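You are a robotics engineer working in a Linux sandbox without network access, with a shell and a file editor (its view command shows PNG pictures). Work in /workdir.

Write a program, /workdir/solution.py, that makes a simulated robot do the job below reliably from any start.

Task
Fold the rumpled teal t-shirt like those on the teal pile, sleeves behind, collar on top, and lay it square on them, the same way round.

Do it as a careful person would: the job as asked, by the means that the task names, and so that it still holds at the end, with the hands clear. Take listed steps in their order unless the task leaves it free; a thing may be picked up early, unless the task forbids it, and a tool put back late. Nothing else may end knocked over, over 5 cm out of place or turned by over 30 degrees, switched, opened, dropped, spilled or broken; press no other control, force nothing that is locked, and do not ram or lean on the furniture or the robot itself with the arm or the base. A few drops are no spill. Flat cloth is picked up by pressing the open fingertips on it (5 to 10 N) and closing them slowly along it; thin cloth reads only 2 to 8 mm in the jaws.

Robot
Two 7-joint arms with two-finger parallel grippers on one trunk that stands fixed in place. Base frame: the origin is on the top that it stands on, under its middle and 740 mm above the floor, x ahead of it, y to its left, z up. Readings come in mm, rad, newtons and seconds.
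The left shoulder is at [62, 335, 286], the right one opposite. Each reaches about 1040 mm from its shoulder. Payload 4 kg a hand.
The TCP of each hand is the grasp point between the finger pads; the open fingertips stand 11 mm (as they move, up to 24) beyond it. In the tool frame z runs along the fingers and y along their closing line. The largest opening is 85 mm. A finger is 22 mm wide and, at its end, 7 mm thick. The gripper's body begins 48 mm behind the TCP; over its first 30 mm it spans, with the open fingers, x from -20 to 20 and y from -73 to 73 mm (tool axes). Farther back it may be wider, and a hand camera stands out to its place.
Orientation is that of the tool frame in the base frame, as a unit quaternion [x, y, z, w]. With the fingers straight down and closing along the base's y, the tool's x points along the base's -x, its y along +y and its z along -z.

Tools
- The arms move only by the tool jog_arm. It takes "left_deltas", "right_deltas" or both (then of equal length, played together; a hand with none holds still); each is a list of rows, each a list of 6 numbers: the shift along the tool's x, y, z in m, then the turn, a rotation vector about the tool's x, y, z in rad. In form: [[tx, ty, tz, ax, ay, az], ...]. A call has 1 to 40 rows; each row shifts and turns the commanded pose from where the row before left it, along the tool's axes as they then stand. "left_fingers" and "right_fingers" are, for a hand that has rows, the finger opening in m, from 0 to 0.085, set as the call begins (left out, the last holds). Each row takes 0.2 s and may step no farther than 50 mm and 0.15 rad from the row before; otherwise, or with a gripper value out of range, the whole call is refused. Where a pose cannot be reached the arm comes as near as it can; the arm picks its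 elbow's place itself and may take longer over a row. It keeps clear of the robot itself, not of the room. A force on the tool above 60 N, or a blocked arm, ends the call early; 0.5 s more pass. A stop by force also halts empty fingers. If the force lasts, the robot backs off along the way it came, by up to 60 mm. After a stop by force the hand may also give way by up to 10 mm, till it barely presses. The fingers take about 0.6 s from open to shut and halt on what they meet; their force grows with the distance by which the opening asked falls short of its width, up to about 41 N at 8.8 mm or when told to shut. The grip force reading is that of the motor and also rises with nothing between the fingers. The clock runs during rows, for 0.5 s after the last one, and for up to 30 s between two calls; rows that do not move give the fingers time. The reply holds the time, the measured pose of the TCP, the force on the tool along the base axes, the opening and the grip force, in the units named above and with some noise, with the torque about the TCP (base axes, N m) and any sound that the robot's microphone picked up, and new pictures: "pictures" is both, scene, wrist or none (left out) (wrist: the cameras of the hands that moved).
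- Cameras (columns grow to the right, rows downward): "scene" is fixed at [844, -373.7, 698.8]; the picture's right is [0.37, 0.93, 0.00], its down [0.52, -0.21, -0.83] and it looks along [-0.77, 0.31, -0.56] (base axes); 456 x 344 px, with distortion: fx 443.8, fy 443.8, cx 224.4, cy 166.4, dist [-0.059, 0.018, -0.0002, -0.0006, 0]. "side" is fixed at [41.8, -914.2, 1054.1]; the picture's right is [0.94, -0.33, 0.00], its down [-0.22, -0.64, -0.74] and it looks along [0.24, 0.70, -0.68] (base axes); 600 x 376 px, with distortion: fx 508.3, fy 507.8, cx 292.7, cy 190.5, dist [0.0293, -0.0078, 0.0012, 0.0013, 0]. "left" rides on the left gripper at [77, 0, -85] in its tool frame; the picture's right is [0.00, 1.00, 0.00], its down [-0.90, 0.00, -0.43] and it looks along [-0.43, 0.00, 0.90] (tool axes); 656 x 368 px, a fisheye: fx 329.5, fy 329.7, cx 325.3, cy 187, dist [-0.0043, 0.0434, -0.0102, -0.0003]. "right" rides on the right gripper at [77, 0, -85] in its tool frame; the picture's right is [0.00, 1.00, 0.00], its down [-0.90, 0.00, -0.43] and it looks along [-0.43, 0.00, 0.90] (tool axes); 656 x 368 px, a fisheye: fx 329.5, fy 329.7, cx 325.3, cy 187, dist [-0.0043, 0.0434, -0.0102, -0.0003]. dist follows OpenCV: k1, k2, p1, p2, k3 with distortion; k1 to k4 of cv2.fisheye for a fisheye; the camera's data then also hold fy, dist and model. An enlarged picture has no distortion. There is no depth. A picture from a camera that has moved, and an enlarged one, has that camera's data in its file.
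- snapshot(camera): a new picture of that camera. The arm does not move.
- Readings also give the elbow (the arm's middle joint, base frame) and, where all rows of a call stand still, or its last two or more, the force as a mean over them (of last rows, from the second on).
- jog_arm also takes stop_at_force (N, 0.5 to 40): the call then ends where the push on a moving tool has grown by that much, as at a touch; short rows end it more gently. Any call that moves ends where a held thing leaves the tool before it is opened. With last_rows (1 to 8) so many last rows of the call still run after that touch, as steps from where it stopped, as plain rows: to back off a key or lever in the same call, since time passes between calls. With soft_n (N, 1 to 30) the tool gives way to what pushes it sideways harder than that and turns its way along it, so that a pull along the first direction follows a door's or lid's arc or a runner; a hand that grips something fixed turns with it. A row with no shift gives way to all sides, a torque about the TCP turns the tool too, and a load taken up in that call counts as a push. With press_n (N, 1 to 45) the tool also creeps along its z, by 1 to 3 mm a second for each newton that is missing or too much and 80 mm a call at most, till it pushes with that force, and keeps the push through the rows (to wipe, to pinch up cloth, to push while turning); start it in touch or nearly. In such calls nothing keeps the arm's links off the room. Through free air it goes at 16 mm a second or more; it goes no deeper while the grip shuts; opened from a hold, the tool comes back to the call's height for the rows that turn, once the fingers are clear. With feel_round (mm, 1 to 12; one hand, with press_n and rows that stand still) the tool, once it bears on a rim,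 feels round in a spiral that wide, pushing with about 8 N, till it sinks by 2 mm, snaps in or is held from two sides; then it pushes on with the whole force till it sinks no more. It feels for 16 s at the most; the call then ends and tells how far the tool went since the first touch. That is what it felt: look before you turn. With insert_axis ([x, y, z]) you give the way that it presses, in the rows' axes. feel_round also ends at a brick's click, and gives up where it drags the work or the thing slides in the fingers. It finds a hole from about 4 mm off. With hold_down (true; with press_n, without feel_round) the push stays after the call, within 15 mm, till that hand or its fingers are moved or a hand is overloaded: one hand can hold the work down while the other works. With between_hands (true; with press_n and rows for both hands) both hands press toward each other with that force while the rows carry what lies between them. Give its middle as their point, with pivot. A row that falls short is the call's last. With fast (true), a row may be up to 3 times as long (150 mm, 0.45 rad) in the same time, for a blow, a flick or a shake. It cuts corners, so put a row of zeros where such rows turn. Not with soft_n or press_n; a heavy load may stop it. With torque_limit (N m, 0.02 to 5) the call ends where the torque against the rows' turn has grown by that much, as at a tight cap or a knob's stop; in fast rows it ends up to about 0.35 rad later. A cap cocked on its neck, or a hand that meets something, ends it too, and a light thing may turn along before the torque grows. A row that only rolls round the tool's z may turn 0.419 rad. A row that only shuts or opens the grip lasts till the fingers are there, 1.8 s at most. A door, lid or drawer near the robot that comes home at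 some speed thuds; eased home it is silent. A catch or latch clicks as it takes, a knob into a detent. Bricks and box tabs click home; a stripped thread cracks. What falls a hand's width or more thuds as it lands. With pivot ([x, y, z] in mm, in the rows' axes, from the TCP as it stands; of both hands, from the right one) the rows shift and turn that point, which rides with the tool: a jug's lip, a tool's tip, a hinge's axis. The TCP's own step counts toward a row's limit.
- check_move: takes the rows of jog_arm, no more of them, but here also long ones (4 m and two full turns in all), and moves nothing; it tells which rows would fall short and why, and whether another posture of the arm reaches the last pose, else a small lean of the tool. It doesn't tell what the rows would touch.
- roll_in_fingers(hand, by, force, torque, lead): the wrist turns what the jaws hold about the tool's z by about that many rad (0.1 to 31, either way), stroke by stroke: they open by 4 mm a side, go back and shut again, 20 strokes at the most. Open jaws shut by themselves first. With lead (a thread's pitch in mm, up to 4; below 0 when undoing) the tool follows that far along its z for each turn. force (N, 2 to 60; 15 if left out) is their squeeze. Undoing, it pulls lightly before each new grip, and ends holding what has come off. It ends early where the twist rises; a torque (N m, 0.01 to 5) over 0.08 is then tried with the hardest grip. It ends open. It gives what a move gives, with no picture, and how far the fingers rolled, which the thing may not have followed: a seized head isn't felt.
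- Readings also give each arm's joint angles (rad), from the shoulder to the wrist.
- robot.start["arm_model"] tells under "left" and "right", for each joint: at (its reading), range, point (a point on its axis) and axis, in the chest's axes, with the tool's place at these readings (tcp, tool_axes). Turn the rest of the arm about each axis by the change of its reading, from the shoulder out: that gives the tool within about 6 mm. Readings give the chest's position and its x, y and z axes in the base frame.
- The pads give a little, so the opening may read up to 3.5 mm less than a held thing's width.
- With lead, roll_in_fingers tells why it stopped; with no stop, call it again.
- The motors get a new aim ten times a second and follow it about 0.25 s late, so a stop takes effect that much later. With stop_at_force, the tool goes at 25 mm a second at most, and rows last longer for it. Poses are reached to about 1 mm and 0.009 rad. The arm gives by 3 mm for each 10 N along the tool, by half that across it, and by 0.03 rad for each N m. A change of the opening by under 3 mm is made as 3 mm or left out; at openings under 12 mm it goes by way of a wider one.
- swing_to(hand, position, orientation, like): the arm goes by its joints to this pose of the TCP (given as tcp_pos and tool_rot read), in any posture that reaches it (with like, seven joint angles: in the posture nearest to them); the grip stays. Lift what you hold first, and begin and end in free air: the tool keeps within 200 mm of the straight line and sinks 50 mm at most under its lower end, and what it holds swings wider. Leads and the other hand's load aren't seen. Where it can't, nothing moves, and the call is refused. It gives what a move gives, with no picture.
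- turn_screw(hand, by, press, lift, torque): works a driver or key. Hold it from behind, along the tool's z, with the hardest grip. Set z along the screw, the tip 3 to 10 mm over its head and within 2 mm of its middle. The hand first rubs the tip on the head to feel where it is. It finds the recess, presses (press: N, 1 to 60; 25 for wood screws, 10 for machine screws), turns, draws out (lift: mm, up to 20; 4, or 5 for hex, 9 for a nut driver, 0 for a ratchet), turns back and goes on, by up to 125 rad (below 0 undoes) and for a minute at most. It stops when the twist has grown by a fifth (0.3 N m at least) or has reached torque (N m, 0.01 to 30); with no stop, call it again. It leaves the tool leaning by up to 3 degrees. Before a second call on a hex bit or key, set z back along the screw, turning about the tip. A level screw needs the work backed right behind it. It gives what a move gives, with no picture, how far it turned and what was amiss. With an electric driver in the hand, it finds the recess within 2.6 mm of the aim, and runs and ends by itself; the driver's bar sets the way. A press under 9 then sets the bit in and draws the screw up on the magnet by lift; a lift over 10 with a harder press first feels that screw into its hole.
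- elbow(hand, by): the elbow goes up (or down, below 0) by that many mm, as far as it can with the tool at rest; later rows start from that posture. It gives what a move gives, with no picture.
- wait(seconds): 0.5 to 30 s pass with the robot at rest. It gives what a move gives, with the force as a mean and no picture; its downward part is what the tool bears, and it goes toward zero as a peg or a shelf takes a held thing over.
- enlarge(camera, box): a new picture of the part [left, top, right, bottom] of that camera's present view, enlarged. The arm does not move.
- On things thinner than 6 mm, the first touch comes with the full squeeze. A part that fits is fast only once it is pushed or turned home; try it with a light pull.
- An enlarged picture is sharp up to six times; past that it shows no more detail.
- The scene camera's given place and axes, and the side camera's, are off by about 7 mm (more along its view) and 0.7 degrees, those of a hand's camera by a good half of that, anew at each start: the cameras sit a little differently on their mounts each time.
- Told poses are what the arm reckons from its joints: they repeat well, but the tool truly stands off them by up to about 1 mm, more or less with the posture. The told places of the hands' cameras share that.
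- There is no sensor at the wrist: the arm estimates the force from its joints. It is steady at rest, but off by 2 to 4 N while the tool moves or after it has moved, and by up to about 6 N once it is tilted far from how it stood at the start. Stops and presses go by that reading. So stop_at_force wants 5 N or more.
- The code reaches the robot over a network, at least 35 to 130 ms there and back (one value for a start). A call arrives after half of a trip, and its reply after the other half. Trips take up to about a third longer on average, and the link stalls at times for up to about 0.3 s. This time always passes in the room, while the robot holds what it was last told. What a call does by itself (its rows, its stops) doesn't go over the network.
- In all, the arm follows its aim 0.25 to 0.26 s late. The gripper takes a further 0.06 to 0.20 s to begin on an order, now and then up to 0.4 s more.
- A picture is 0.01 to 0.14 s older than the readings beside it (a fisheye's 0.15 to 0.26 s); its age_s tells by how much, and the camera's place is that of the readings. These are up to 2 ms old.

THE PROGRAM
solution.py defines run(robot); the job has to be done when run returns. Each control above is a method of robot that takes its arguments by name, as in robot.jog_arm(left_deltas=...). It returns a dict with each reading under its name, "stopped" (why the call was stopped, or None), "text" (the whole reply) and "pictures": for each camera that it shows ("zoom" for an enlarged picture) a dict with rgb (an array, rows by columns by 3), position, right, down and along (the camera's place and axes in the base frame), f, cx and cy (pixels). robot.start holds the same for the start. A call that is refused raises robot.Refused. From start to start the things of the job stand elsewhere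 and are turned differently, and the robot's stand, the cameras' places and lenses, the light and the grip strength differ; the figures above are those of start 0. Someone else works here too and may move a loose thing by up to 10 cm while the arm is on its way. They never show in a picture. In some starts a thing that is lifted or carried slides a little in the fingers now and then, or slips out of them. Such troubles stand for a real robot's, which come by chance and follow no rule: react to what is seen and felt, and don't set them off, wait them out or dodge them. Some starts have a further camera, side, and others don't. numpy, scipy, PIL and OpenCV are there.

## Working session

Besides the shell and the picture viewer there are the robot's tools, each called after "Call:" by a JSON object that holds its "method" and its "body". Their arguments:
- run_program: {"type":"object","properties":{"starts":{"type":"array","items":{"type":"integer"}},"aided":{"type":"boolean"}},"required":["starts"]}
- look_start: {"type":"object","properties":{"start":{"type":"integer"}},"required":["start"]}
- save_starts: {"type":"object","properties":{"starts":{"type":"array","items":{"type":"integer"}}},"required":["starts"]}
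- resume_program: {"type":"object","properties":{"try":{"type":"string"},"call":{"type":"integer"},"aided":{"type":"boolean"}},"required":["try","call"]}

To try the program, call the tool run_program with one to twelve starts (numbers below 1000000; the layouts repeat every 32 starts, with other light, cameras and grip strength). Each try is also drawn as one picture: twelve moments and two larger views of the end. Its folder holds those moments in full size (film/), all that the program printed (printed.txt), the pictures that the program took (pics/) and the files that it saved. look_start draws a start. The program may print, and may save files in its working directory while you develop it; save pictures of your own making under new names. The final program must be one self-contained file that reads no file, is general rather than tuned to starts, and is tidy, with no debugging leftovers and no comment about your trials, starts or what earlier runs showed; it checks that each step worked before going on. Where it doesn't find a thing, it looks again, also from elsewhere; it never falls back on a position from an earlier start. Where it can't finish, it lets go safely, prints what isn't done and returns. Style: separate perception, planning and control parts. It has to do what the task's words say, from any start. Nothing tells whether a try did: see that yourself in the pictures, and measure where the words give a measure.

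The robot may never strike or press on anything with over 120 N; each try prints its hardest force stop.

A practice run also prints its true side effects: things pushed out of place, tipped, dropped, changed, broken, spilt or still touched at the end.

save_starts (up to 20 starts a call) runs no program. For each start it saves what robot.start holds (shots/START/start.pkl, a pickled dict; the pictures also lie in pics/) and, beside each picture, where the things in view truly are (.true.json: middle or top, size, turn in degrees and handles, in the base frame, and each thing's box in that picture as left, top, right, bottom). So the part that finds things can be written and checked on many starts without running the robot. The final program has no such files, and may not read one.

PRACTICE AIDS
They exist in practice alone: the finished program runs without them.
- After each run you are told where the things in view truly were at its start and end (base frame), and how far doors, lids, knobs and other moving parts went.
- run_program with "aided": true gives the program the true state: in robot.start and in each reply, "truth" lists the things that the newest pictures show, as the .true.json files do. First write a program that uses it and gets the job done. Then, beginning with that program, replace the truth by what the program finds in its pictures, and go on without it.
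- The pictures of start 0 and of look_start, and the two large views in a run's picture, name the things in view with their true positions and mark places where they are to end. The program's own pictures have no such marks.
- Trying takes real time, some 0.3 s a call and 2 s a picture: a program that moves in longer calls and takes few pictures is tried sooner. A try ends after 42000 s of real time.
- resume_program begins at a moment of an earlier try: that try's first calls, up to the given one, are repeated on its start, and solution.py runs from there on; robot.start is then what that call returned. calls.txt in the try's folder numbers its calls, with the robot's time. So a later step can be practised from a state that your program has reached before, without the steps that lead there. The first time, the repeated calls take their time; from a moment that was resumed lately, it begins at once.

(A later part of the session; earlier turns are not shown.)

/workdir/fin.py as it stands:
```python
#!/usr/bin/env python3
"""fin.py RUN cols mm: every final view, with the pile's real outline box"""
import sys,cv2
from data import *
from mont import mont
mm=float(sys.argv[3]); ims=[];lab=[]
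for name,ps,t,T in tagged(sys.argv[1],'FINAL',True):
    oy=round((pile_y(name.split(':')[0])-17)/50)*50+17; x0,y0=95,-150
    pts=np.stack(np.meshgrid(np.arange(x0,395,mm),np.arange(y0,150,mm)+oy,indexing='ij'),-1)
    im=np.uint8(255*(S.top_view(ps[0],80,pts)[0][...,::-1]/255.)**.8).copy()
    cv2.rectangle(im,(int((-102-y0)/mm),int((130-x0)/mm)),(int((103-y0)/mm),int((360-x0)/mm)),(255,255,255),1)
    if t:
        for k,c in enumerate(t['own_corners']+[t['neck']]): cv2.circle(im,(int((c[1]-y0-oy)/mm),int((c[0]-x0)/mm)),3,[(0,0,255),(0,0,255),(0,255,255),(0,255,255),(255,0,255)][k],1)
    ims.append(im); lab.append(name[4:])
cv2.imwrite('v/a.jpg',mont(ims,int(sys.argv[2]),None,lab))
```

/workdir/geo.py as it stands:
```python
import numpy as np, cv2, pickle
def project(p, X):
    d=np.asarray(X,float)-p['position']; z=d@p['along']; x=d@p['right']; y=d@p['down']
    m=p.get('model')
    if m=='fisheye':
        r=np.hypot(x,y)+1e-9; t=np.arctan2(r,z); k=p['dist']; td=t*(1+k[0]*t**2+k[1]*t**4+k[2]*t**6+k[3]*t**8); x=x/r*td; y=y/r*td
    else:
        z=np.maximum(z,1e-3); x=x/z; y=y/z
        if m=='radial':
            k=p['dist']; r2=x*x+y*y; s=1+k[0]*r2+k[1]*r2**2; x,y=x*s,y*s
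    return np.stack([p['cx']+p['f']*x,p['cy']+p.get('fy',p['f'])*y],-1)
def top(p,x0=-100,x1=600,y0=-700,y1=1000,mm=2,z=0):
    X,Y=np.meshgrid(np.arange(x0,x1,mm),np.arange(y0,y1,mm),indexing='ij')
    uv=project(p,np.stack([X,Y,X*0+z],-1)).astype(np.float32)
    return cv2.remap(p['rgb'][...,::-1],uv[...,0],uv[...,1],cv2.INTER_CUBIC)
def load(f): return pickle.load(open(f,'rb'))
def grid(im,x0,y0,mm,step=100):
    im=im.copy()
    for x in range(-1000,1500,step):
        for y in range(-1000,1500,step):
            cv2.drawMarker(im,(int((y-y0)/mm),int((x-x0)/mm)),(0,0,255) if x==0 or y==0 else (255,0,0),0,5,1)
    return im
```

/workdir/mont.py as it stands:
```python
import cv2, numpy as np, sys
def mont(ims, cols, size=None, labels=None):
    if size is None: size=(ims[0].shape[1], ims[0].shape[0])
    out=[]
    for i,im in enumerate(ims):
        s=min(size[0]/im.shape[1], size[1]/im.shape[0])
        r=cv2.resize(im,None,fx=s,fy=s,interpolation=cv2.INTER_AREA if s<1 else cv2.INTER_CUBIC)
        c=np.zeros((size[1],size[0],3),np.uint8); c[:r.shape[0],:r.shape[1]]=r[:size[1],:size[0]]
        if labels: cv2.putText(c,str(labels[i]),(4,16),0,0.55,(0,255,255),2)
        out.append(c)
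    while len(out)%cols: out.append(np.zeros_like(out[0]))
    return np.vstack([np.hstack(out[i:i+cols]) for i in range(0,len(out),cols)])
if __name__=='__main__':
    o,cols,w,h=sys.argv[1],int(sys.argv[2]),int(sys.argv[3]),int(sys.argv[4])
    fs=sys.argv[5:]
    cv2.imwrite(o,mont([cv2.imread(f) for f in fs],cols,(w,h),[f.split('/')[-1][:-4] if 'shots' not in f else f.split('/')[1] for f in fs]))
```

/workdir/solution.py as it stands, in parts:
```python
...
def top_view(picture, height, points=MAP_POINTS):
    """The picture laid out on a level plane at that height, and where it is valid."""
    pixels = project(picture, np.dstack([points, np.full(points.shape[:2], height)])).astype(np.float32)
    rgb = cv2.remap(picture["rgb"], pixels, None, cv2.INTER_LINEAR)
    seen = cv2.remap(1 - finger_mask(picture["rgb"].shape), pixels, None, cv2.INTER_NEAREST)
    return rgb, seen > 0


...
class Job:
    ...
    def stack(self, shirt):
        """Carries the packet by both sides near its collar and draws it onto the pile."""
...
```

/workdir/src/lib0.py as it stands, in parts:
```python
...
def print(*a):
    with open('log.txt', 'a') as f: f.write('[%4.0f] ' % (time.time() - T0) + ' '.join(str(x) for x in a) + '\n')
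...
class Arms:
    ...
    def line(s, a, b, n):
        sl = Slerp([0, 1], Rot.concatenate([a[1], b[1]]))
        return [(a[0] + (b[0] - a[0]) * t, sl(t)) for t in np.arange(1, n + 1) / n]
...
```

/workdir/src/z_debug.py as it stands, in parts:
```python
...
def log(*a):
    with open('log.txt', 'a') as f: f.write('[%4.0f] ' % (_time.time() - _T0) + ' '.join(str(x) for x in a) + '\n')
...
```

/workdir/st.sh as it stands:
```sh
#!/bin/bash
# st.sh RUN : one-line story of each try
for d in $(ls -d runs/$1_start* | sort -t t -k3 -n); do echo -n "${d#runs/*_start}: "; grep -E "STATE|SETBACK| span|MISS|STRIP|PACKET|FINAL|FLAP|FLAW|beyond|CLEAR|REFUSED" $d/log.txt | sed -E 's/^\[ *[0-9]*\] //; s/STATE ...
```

```bash
cd /workdir; ./st.sh 024 | cut -c1-1800; for d in runs/024_start*; do echo -n "$d "; grep -A1 -E "PAT[01]" $d/log.txt | grep -o "top [0-9]*" | tr '\n' ' '; grep TRUE $d/log.txt | tail -1 | grep -o "top [0-9]*"; done
```

```text
12: he dr s529 st h335,1 LAID(a171 m1.2 x46 0.1° 350x485 p0) Fl Fr STRIP(1.0° 191x477 .92) PACKET(0.0° 204x235 .88) FINAL(0.9° 212x230 .91) off [ 1.2 -0.8] beyond [-1. 1.8 1. -1.1] height 85.0 53.0 creases 340.0 232.0 emblem [-0. -6.] 
13: he dr s509 st h334,3 LAID(a161 m1.1 x63 1.6° 350x482 p0) Fl Fr STRIP(1.9° 184x458 .94) PACKET(1.4° 192x227 .96) FINAL(2.5° 199x232 .91) off [-6.3 -2. ] beyond [-5.8 -5. -4.2 4.9] height 84.0 53.0 creases 248.0 148.0 emblem [-4.9 -2. ] 
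14: 
15: he dr s520 st h336,-0 LAID(a159 m1.2 x76 -1.7° 352x466 p0) Fl Fr STRIP(0.0° 188x444 .94) PACKET(0.1° 200x245 .91) FINAL(5.8° 203x247 .89) off [-5.3 1.2] beyond [-2.9 4.2 0.7 16.5] height 83.0 55.0 creases 1308.0 176.0 emblem [ 0.2 -6.2] X[it stands out beyond the pile] CLEAR <o [118. 707.] c [240. 720.] ang 6.3 w 204 len 247> 82.0 CLEAR <o [130. 717.] c [244. 719.] ang 1.0 w 209 len 228> 55.0 he dr MISS 1 dr s570 st s486 re h342,4 LAID(a158 m1.1 x66 2.4° 350x476 p0) Fl Fr STRIP(2.0° 196x457 .89) PACKET(4.4° 212x235 .85) MISS 1 FINAL(3.2° 217x227 .87) off [0.1 8.3] beyond [10.8 -1.6 -6.1 1.1] height 83.0 56.0 creases 404.0 188.0 emblem [15.7 0.4] 
16: he dr s533 st h334,-0 LAID(a166 m1.3 x61 1.7° 353x482 p0) Fl Fr STRIP(1.6° 187x470 .93) PACKET(0.0° 198x235 .93) FINAL(0.8° 205x234 .91) off [-2.9 -4.8] beyond [-7.1 -1.4 1. 3.6] height 83.0 53.0 creases 380.0 332.0 emblem [-8. 0.8] 
17: he dr s570 st s528 re h328,-0 LAID(a164 m0.9 x51 0.6° 347x484 p0) Fl Fr STRIP(0.4° 190x477 .92) PACKET(0.0° 198x238 .92) FINAL(0.0° 215x224 .89) off [4.5 5.6] beyond [ 8.3 1.1 -3. -7.8] height 82.0 53.0 creases 192.0 116.0 emblem [1.7 5.9] 
18: he dr s534 st h334,-0 LAID(a135 m1.4 x73 -1.8° 354x481 p0) Fl Fr STRIP(2.5° 190x415 .89) PACKET(0.9° 210x232 .90) X[its front is not on top as on the pile] CLEAR <o [ 80. 567.] c [195. 567.] ang 0.1 w 208 len 229> 54.0 he dr s564 st s492 re dr s482 st s570 re dr s570 st s524 re h333,3 LAID(a136 m1.5 x61 0.6° 348x483 p0) Fl Fr STRIP(1.6° 202x414 .90) PACKET(1.5° 219x235 .88) X[its front is not on top as on the pile] CLEAR <o [ 80. 567.] c [194. 567.] ang 0.0 w 208 len 229> 53.0 he dr s529 st s567 re dr s550 st s452 re h335,3 MISS 1 re h337,1 LAID(a143 m4.3 x43 7.9° 347x422 p7580) s498 st h338,-2 tu h336,-90 LAID(a125 m1.4 x439 0.2° 355x482 p7208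) s506 st h316,-10 tu h322,-87 X[the shirt could not be spread] CLEAR <o [ 81. 567.] c [195. 567.] ang 0.0 w 208 len 228> 54.0 he dr s551 st s470 re dr s521 st s543 re dr s570 st s519 re h336,5 LAID(a124 m1.8 x76 1.4° 343x481 p2116) s430 st h338,0 tu h329,-87 LAID(a136 m1.5 x68 1.8° 352x485 p6316) s446 X[the shirt could not be spread] 
19: he dr s536 st h335,0 LAID(a158 m1.4 x67 -2.2° 348x473 p0) Fl Fr STRIP(-1.0° 196x454 .93) PACKET(-2.7° 210x236 .92) FINAL(2.3° 222x227 .92) off [ 1.4 -2.7] beyond [ 3. -1. 9. -0.6] height 82.0 55.0 creases 76.0 200.0 emblem [-2.6 0. ] 
34: he dr s541 st h334,-1 LAID(a167 m1.2 x48 -0.2° 352x482 p0) Fl Fr STRIP(0.4° 192x476 .91) PACKET(0.6° 202x234 .92) FINAL(-0.3° 210x228 .86) off [-0.5 5.1] beyond [ 5. -2.6 -5. -1.2] height 82.0 51.0 creases 984.0 228.0 emblem [11.5 2.9] 
37: he dr s530 st h335,-0 LAID(a165 m1.2 x66 0.5° 351x475 p0) Fl Fr STRIP(2.5° 193x464 .92) PACKET(0.0° 212x234 .92) FINAL(-0.4° 225x231 .88) off [-0.2 2.7] beyond [11. -0.3 5. 0.9] height 80.0 55.0 creases 400.0 216.0 emblem [2. 3.9] 
39: he dr s530 st h337,0 LAID(a159 m1.2 x65 -1.7° 348x468 p0) Fl Fr STRIP(-0.8° 195x448 .95) PACKET(-0.6° 201x243 .91) FINAL(0.3° 216x238 .90) off [-0.8 1.8] beyond [5. 3. 1. 5.] height 83.0 54.0 creases 116.0 228.0 emblem [ 0.2 -8.6] 
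40: he dr s544 st s532 re h334,-2 LAID(a161 m0.9 x63 -4.1° 352x480 p0) Fl Fr STRIP(-3.6° 186x457 .94) PACKET(-1.4° 196x230 .94) FINAL(0.0° 204x230 .90) off [-1. 1.9] beyond [-1.1 -1.1 -4.8 0.9] height 88.0 58.0 creases 1048.0 184.0 emblem [ 9.1 -7.7] 
runs/024_start12 top 103 top 96 top 94
runs/024_start13 top 107 top 100 top 102
runs/024_start14 top 92
runs/024_start15 top 101 top 99 top 111 top 98 top 100
runs/024_start16 top 106 top 97 top 94
runs/024_start17 top 102 top 100 top 95
runs/024_start18 top 59
runs/024_start19 top 106 top 99 top 96
runs/024_start34 top 104 top 99 top 94
runs/024_start37 top 108 top 100 top 97
runs/024_start39 top 109 top 100 top 95
runs/024_start40 top 104 top 102 top 97
```

View /workdir/runs/024_start14/film.png

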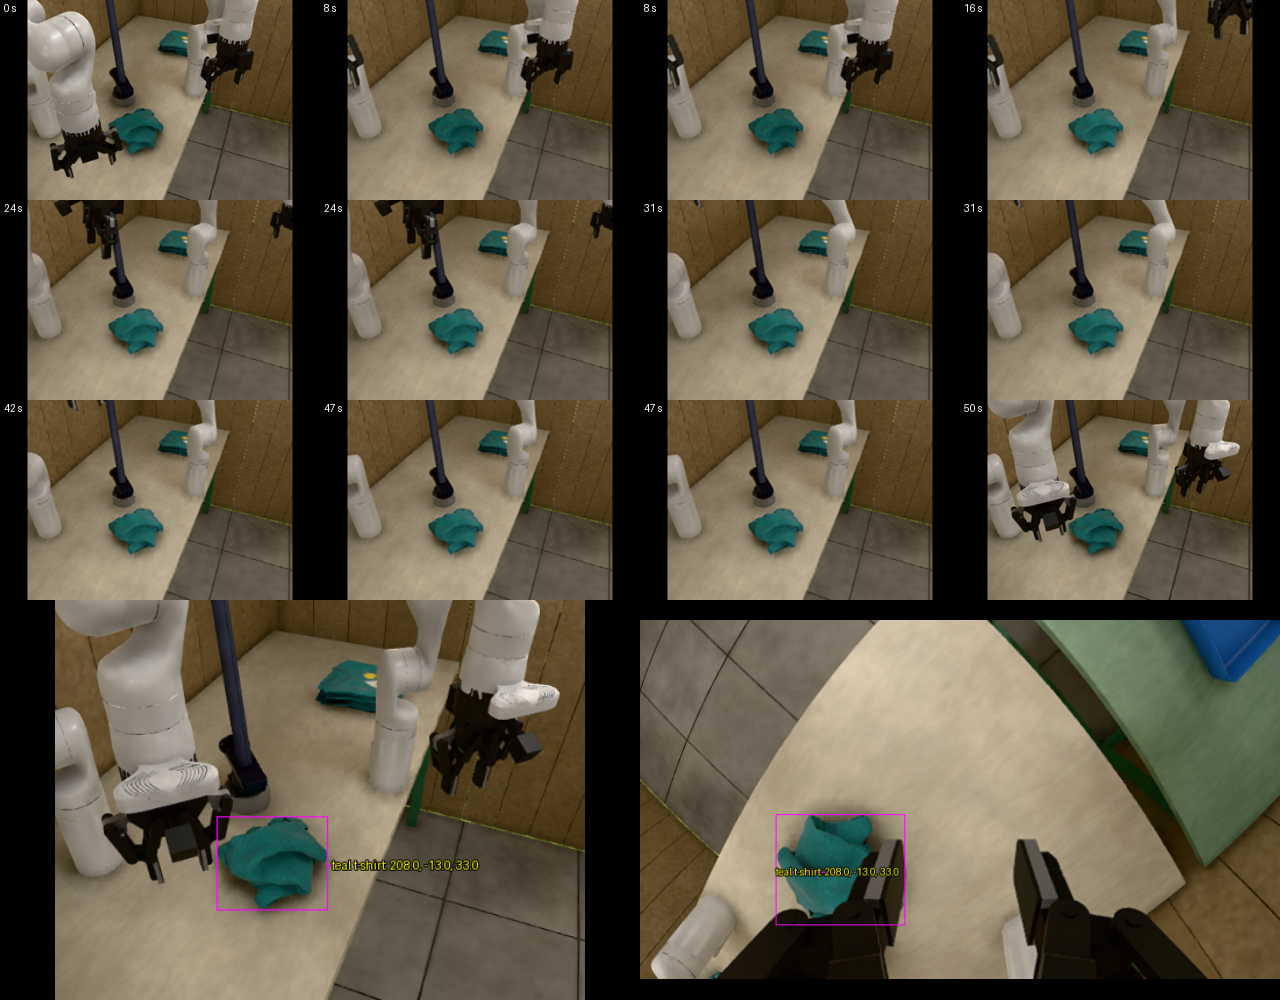

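Call:
{"method": "look_start", "body": {"start": 14}}

```text
time_s: 0.0
left_tcp_pos: [425.6, 175.7, 335.5]
left_tool_rot: [0.0, 1.0, 0.0, 0.0]
left_ft_force: [0.0, 0.0, 0.0]
left_moment: [0.0, 0.0, 0.0]
left_grip_width: 85.3
left_grip_force: 0.1
left_joint angles: [-0.059, 0.258, -0.599, 1.515, 0.147, 1.414, 2.595]
left_elbow: [164.1, 343.0, 693.8]
right_tcp_pos: [497.5, -218.7, 265.5]
right_tool_rot: [-0.001, 1.0, 0.0, 0.0]
right_ft_force: [0.0, 0.0, 0.0]
right_moment: [0.0, 0.0, 0.0]
right_grip_width: 85.3
right_grip_force: 0.1
right_joint angles: [-0.312, 0.522, -0.892, 1.504, 0.414, 1.312, 2.522]
right_elbow: [253.0, -400.9, 653.0]
chest position: [0.1, 0.2, 285.7]
chest axes: [[1.0, 0.0004, 0.0], [-0.0004, 1.0, 0.0], [0.0, 0.0, 1.0]]
pictures: runs/025_start14/pics/000_scene.png, runs/025_start14/pics/000_right.png, runs/025_start14/pics/000_left.png, runs/025_start14/pics/000_side.png
```

View /workdir/runs/024_start18/film.png

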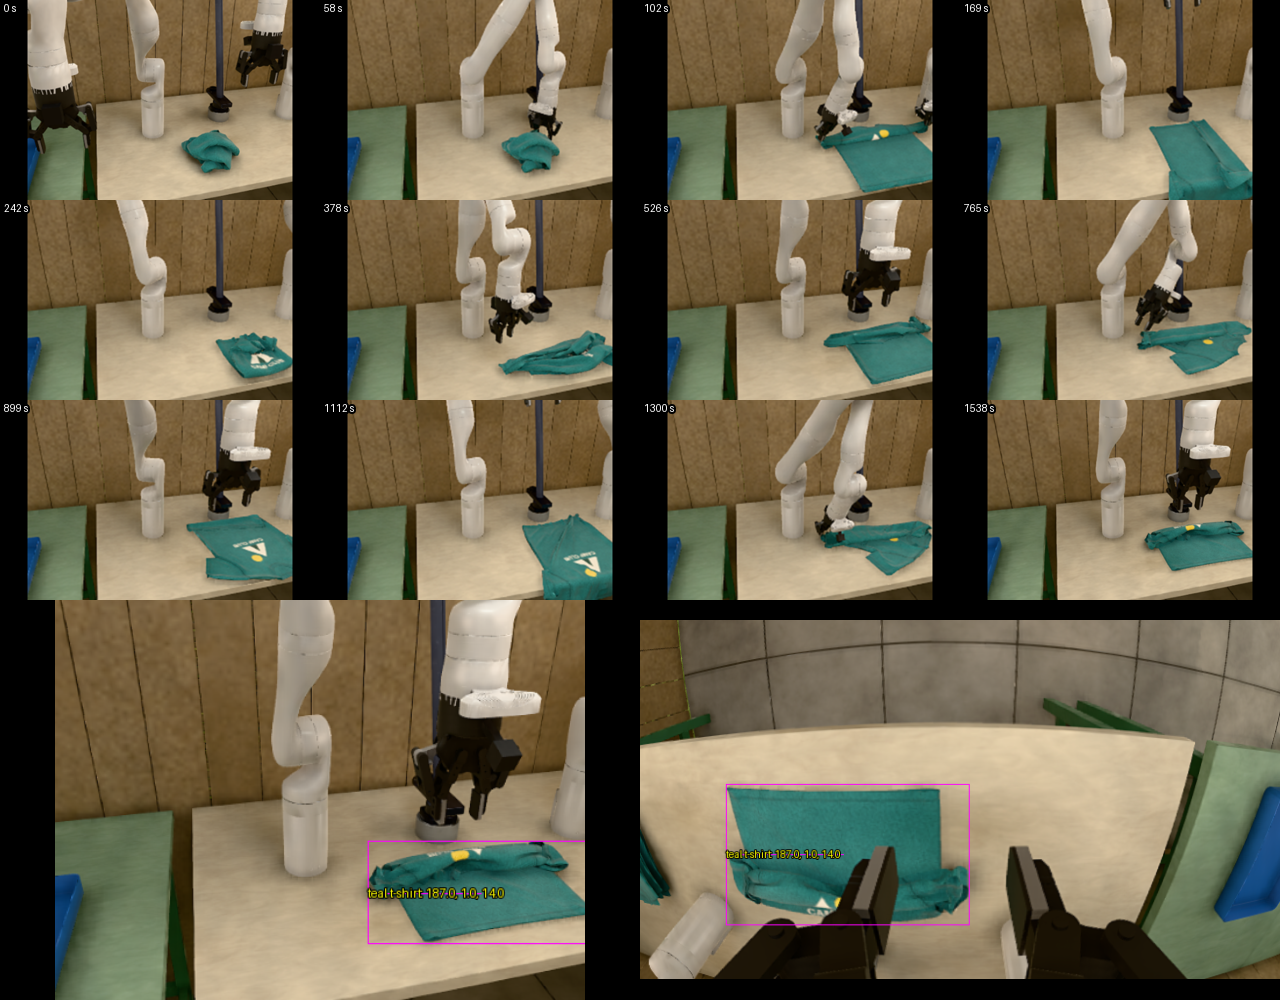

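```bash
cd /workdir && python3 - <<'E'
import pickle,glob,re
for d in sorted(glob.glob('runs/023_start*')+glob.glob('runs/024_start*'),key=lambda s:int(s.split('start')[1])):
    P=None
    for f in sorted(glob.glob(d+'/c*.pkl'))[:12]:
        for t in pickle.load(open(f,'rb'))['truth'] or []:
            if 'folded' in t['name'] and t['centre'][2]>45: P=t
    e=[l for l in open(d+'/log.txt') if 'edge' in l and 'mount' in l]
    print(d, P and (P['centre'],P['yaw']), e and e[0][7:18])
E
cut -c1-260 runs/024_start14/log.txt | head -40; ls shots
```

```text
runs/023_start0 ([244.0, 617.0, 52.0], 90.0) edge 481.0 
runs/023_start1 ([245.0, 517.0, 52.0], 90.0) edge 480.0 
runs/023_start2 ([245.0, 717.0, 52.0], 90.0) edge 479.0 
runs/023_start3 ([244.0, 617.0, 52.0], 90.0) edge 478.0 
runs/023_start4 ([245.0, 617.0, 52.0], 90.0) edge 480.0 
runs/023_start5 ([245.0, 617.0, 52.0], 90.0) edge 479.0 
runs/023_start6 ([245.0, 617.0, 52.0], 90.0) edge 478.0 
runs/023_start7 ([245.0, 717.0, 52.0], 90.0) edge 480.0 
runs/023_start8 ([245.0, 667.0, 52.0], 90.0) edge 480.0 
runs/023_start9 ([244.0, 717.0, 52.0], 90.0) edge 480.0 
runs/023_start10 ([244.0, 517.0, 52.0], 90.0) edge 480.0 
runs/023_start11 ([245.0, 617.0, 52.0], 90.0) edge 480.0 
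runs/024_start12 ([245.0, 617.0, 52.0], 90.0) edge 478.0 
runs/024_start13 ([245.0, 717.0, 52.0], 90.0) edge 480.0 
runs/024_start14 None []
runs/024_start15 ([245.0, 717.0, 52.0], 90.0) edge 480.0 
runs/024_start16 ([245.0, 517.0, 52.0], 90.0) edge 480.0 
runs/024_start17 ([245.0, 617.0, 52.0], 90.0) edge 481.0 
runs/024_start18 ([195.0, 567.0, 52.0], 90.0) edge 430.0 
runs/024_start19 ([245.0, 617.0, 52.0], 90.0) edge 480.0 
runs/024_start34 ([245.0, 717.0, 52.0], 90.0) edge 480.0 
runs/024_start37 ([245.0, 617.0, 52.0], 90.0) edge 482.0 
runs/024_start39 ([245.0, 717.0, 52.0], 90.0) edge 480.0 
runs/024_start40 ([244.0, 667.0, 52.0], 90.0) edge 480.0 
[   0]       TRUE [[214, 38, 35], [232, 21, 1], [217, -52, 1], [139, 86, 11]] neck [147, -32, 2] open 0.18 top 92.0 
[   7]   #1 swing_to t=8.0 | l [426,176,336] F[0,0,1] w85.3 q[-3,15,-34,87,8,81,149] e[164,343,694] | r [400,-330,450] F[4,0,1] w85.3 q[-6,-11,-5,93,-1,78,2] e[-18,-327,699] 
[  13]   #2 swing_to t=16.2 | l [400,330,450] F[0,1,4] w85.3 q[-6,-11,-4,93,-1,78,2] e[-18,328,699] | r [400,-330,450] F[4,0,1] w85.3 q[-6,-10,-5,93,-1,78,2] e[-18,-327,699] 
[  16]   #3 jog_arm t=18.8 | l [230,601,482] F[0,1,3] w85.3 q[-16,-7,49,80,-8,97,63] e[16,326,704] | r [330,-151,300] F[2,2,1] w85.3 q[17,4,-18,104,1,72,85] e[90,-327,706] 
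[  17]       TRUE [[214, 38, 35], [232, 21, 1], [217, -52, 1], [139, 86, 11]] neck [147, -32, 2] open 0.18 top 92.0 
[  22]   #6 jog_arm t=23.8 | l [280,561,330] F[-1,1,4] w85.3 q[-20,-4,17,107,10,71,-65] e[33,326,706] | r [300,-130,450] F[3,-2,0] w85.3 q[74,4,31,78,6,104,-122] e[74,-303,706] 
[  23]       TRUE [[214, 38, 35], [232, 21, 1], [217, -52, 1], [139, 86, 11]] neck [147, -32, 2] open 0.18 top 92.0 
[  27]   #9 jog_arm t=28.1 | l [330,250,300] F[-1,0,3] w85.3 q[19,-2,2,110,0,72,103] e[45,341,706] | r [330,-251,280] F[1,0,3] w85.3 q[62,-3,44,114,3,68,-19] e[57,-352,706] 
[  28]       TRUE [[214, 38, 35], [232, 21, 1], [217, -52, 1], [139, 86, 11]] neck [147, -32, 2] open 0.18 top 92.0 
[  32]   #12 jog_arm t=31.4 | l [245,150,550] F[1,0,2] w85.3 q[-30,-26,-37,75,-16,105,-15] e[-108,241,661] | r [245,-150,550] F[3,0,2] w85.3 q[73,-13,6,76,19,106,-60] e[37,-423,696] 
[  33]       TRUE [[214, 38, 35], [232, 21, 1], [217, -52, 1], [139, 86, 11]] neck [147, -32, 2] open 0.18 top 92.0 
[  35]   #15 jog_arm t=33.2 | l [355,151,490] F[0,1,2] w85.3 q[-42,-11,-64,78,-3,91,-23] e[-9,280,698] | r [355,-150,490] F[1,2,2] w85.3 q[66,-5,22,80,14,93,-42] e[51,-365,705] 
[  36]       TRUE [[214, 38, 35], [232, 21, 1], [217, -52, 1], [139, 86, 11]] neck [147, -32, 2] open 0.18 top 92.0 
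[  38]   #18 jog_arm t=34.8 | l [355,150,490] F[0,1,2] w45.2 q[-42,-11,-63,78,-3,91,-23] e[-9,279,698] | r [355,-150,490] F[1,2,2] w45.2 q[66,-5,22,80,14,93,-42] e[50,-365,705] 
[  39]   #19 jog_arm t=36.4 | l [355,151,590] F[-2,-1,2] w45.2 q[-44,-7,-68,58,0,103,-26] e[13,298,703] | r [355,-149,590] F[1,1,2] w45.2 q[65,-4,20,60,15,104,-39] e[55,-354,706] 
[  44]   #20 swing_to t=42.0 | l [245,560,550] F[1,0,3] w45.2 q[-8,-13,41,73,-4,102,48] e[-32,324,696] | r [355,-150,590] F[1,1,2] w45.2 q[65,-4,20,61,15,104,-39] e[55,-355,706] 
[  49]   #21 swing_to t=47.1 | l [245,560,550] F[1,0,2] w45.2 q[-8,-13,41,73,-4,102,48] e[-32,324,696] | r [245,-560,550] F[3,1,0] w45.2 q[-7,-13,42,72,-4,102,48] e[-33,-326,696] 
[  52]   #22 jog_arm t=49.9 | l [439,200,322] F[0,1,3] w45.2 q[9,13,-12,89,2,78,-21] e[155,320,696] | r [441,-201,322] F[1,2,0] w45.2 q[10,13,-11,89,3,78,-21] e[155,-318,696] 
0
1
10
11
12
13
14
15
16
17
18
19
2
3
4
5
6
7
8
9
```

```bash
cd /workdir && python3 - <<'E'
import cv2,glob,json,pickle,numpy as np
from mont import mont
import solution as S
ims=[cv2.imread(f'runs/025_start14/pics/000_{c}.png') for c in ('scene','side','left','right')]
H=max(i.shape[0] for i in ims);W=max(i.shape[1] for i in ims)
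ims=[cv2.copyMakeBorder(i,0,H-i.shape[0],0,W-i.shape[1],0) for i in ims]
cv2.imwrite('v/a.jpg',np.vstack([np.hstack(ims[:2]),np.hstack(ims[2:])]))
for f in glob.glob('shots/14/pics/*.true.json'): print(f, open(f).read()[:900].replace('\n','').replace('  ',''))
pts=np.stack(np.meshgrid(np.arange(-800,900,2.),np.arange(-1100,1200,2.),indexing='ij'),-1)
acc=0;w=1e-6
for f in sorted(glob.glob('runs/024_start14/c*.pkl')):
    for p in pickle.load(open(f,'rb'))['pictures'].values():
        rgb,seen=S.top_view(p,0,pts); o=np.linalg.norm(pts-p['position'][:2],axis=-1)/p['position'][2]
        t=(seen*np.exp(-np.minimum(3*o**2,12)))[...,None]; acc=acc+t*rgb; w=w+t
im=np.uint8(acc/w)[...,::-1].copy()
for x in range(-800,900,200): cv2.line(im,(0,(x+800)//2),(2000,(x+800)//2),(255,255,255),1); cv2.putText(im,str(x),(2,(x+800)//2-2),0,.5,(0,255,255))
for y in range(-1000,1200,200): cv2.line(im,((y+1100)//2,0),((y+1100)//2,2000),(255,255,255),1); cv2.putText(im,str(y),((y+1100)//2+2,12),0,.5,(0,255,255))
cv2.imwrite('v/b.jpg',im)
E
```

```text
shots/14/pics/000_side.true.json {"time_s": 0.0, "things": [{"name": "teal t-shirt", "centre": [208.0, -13.0, 33.0], "corners": [[258.0, 77.0, 36.0], [116.0, 80.0, 12.0], [123.0, -103.0, 2.0], [307.0, -73.0, 9.0]], "top_z": 92.0, "own_corners": [[214.0, 38.0, 35.0], [232.0, 21.0, 1.0], [217.0, -52.0, 1.0], [139.0, 86.0, 11.0]], "lies_open": 0.18, "neck": [147.0, -32.0, 2.0], "box": [167, 241, 298, 330]}]}
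shots/14/pics/000_scene.true.json {"time_s": 0.0, "things": [{"name": "teal t-shirt", "centre": [208.0, -13.0, 33.0], "corners": [[258.0, 77.0, 36.0], [116.0, 80.0, 12.0], [123.0, -103.0, 2.0], [307.0, -73.0, 9.0]], "top_z": 92.0, "own_corners": [[214.0, 38.0, 35.0], [232.0, 21.0, 1.0], [217.0, -52.0, 1.0], [139.0, 86.0, 11.0]], "lies_open": 0.18, "neck": [147.0, -32.0, 2.0], "box": [139, 186, 234, 266]}]}
shots/14/pics/000_right.true.json {"time_s": 0.0, "things": [{"name": "teal t-shirt", "centre": [208.0, -13.0, 33.0], "corners": [[258.0, 77.0, 36.0], [116.0, 80.0, 12.0], [123.0, -103.0, 2.0], [307.0, -73.0, 9.0]], "top_z": 92.0, "own_corners": [[214.0, 38.0, 35.0], [232.0, 21.0, 1.0], [217.0, -52.0, 1.0], [139.0, 86.0, 11.0]], "lies_open": 0.18, "neck": [147.0, -32.0, 2.0], "box": [425, -196, 656, 4]}]}
shots/14/pics/000_left.true.json {"time_s": 0.0, "things": [{"name": "teal t-shirt", "centre": [208.0, -13.0, 33.0], "corners": [[258.0, 77.0, 36.0], [116.0, 80.0, 12.0], [123.0, -103.0, 2.0], [307.0, -73.0, 9.0]], "top_z": 92.0, "own_corners": [[214.0, 38.0, 35.0], [232.0, 21.0, 1.0], [217.0, -52.0, 1.0], [139.0, 86.0, 11.0]], "lies_open": 0.18, "neck": [147.0, -32.0, 2.0], "box": [78, -136, 269, 42]}]}
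```

View /workdir/v/a.jpg

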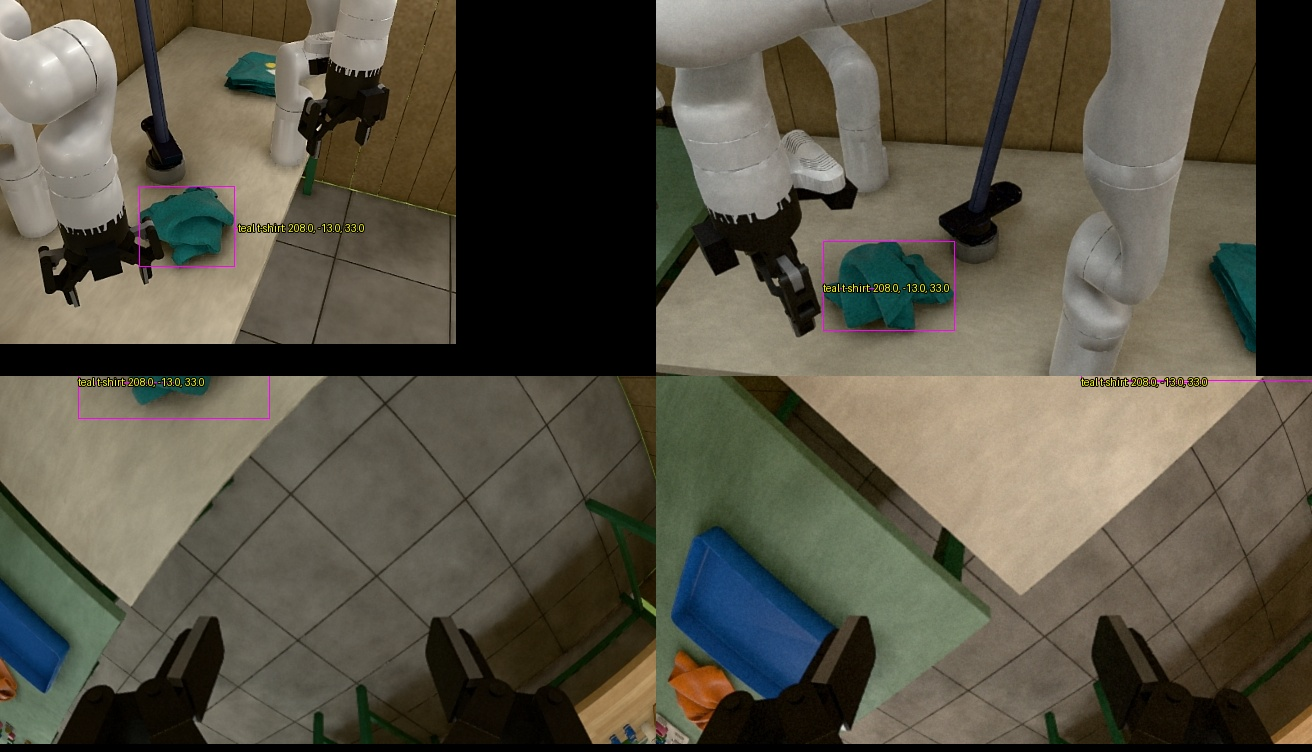

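View /workdir/v/b.jpg

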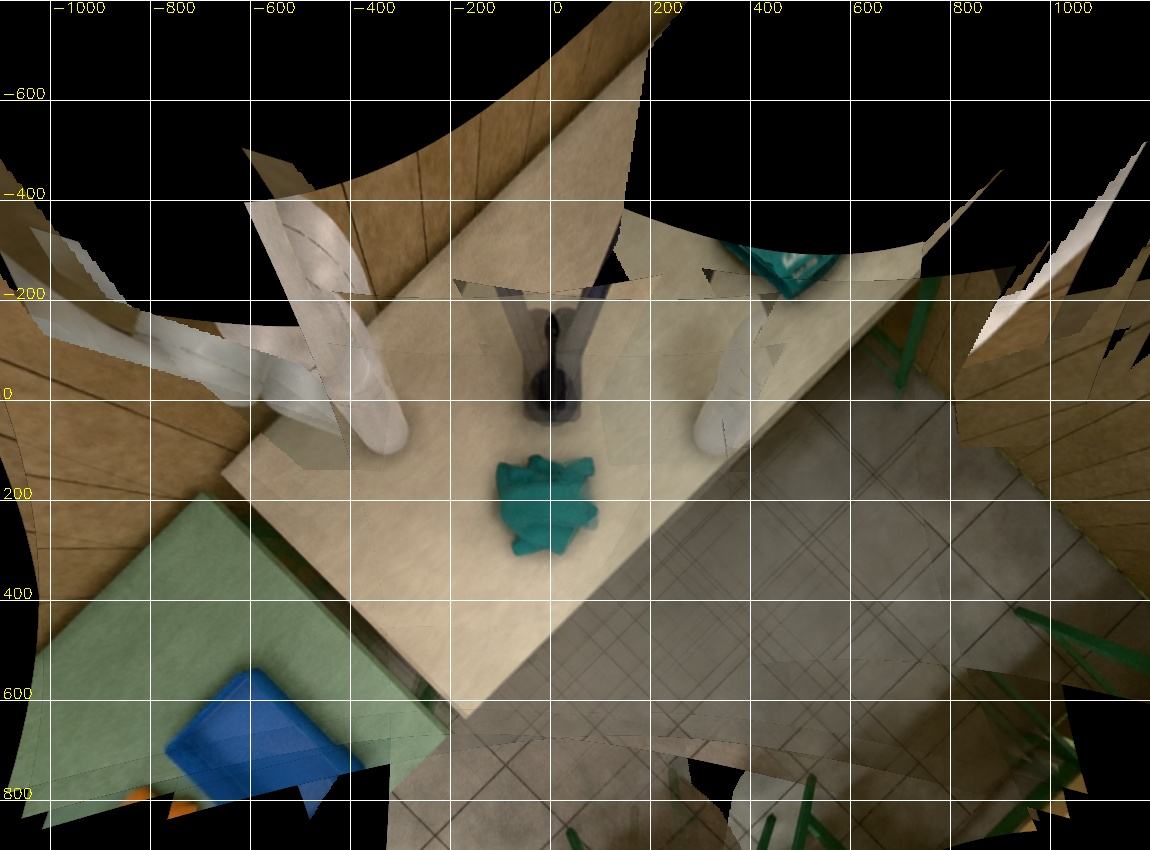

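```bash
cd /workdir && cat lk2.py; ./lk2.py 024_start18 4 1.8 'STATE laid|FLAP|PACKET' 0 560 -300 300 4 all; python3 -c "
import cv2; im=cv2.imread('v/a.jpg'); print(im.shape); cv2.imwrite('v/b.jpg',im[:624])"; ./fin.py 024 4 1.1
```

```text
#!/usr/bin/env python3
"""lk2.py RUN cols mm TAG [x0 x1 y0 y1 z] [all]: the look just before a log line with TAG"""
import sys,cv2,itertools,re
from data import *
from mont import mont
from geo import grid
run=sys.argv[1]; cols=int(sys.argv[2]); mm=float(sys.argv[3]); tag=sys.argv[4]
x0,x1,y0,y1,z=map(float,sys.argv[5:10]) if len(sys.argv)>5 else (10,560,-300,300,5)
ims=[];lab=[]
for name,ps,t,_ in tagged(run,tag,len(sys.argv)>10):
    pts=np.stack(np.meshgrid(np.arange(x0,x1,mm),np.arange(y0,y1,mm),indexing='ij'),-1); a=0;w=1e-9
    for p in ps:
        rgb,seen=S.top_view(p,z,pts); tr=(seen+1e-9)*np.exp(-np.minimum(np.sum((pts-p['position'][:2])**2,-1)/120**2,15))+1e-20; a=a+rgb*tr[...,None]; w=w*1+tr
    im=np.float32(a/(w-1e-9)[...,None])[...,::-1]; im=grid(np.uint8(255*(im/255)**0.8).copy(),x0,y0,mm)
    if t:
        for k,c in enumerate(t['own_corners']+[t['neck']]): cv2.circle(im,(int((c[1]-y0)/mm),int((c[0]-x0)/mm)),3,[(0,0,255),(0,0,255),(0,255,255),(0,255,255),(255,0,255)][k],1)
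    ims.append(im); lab.append(name[4:])
cv2.imwrite('v/a.jpg',mont(ims,cols,None,lab))
(936, 1336, 3)
```

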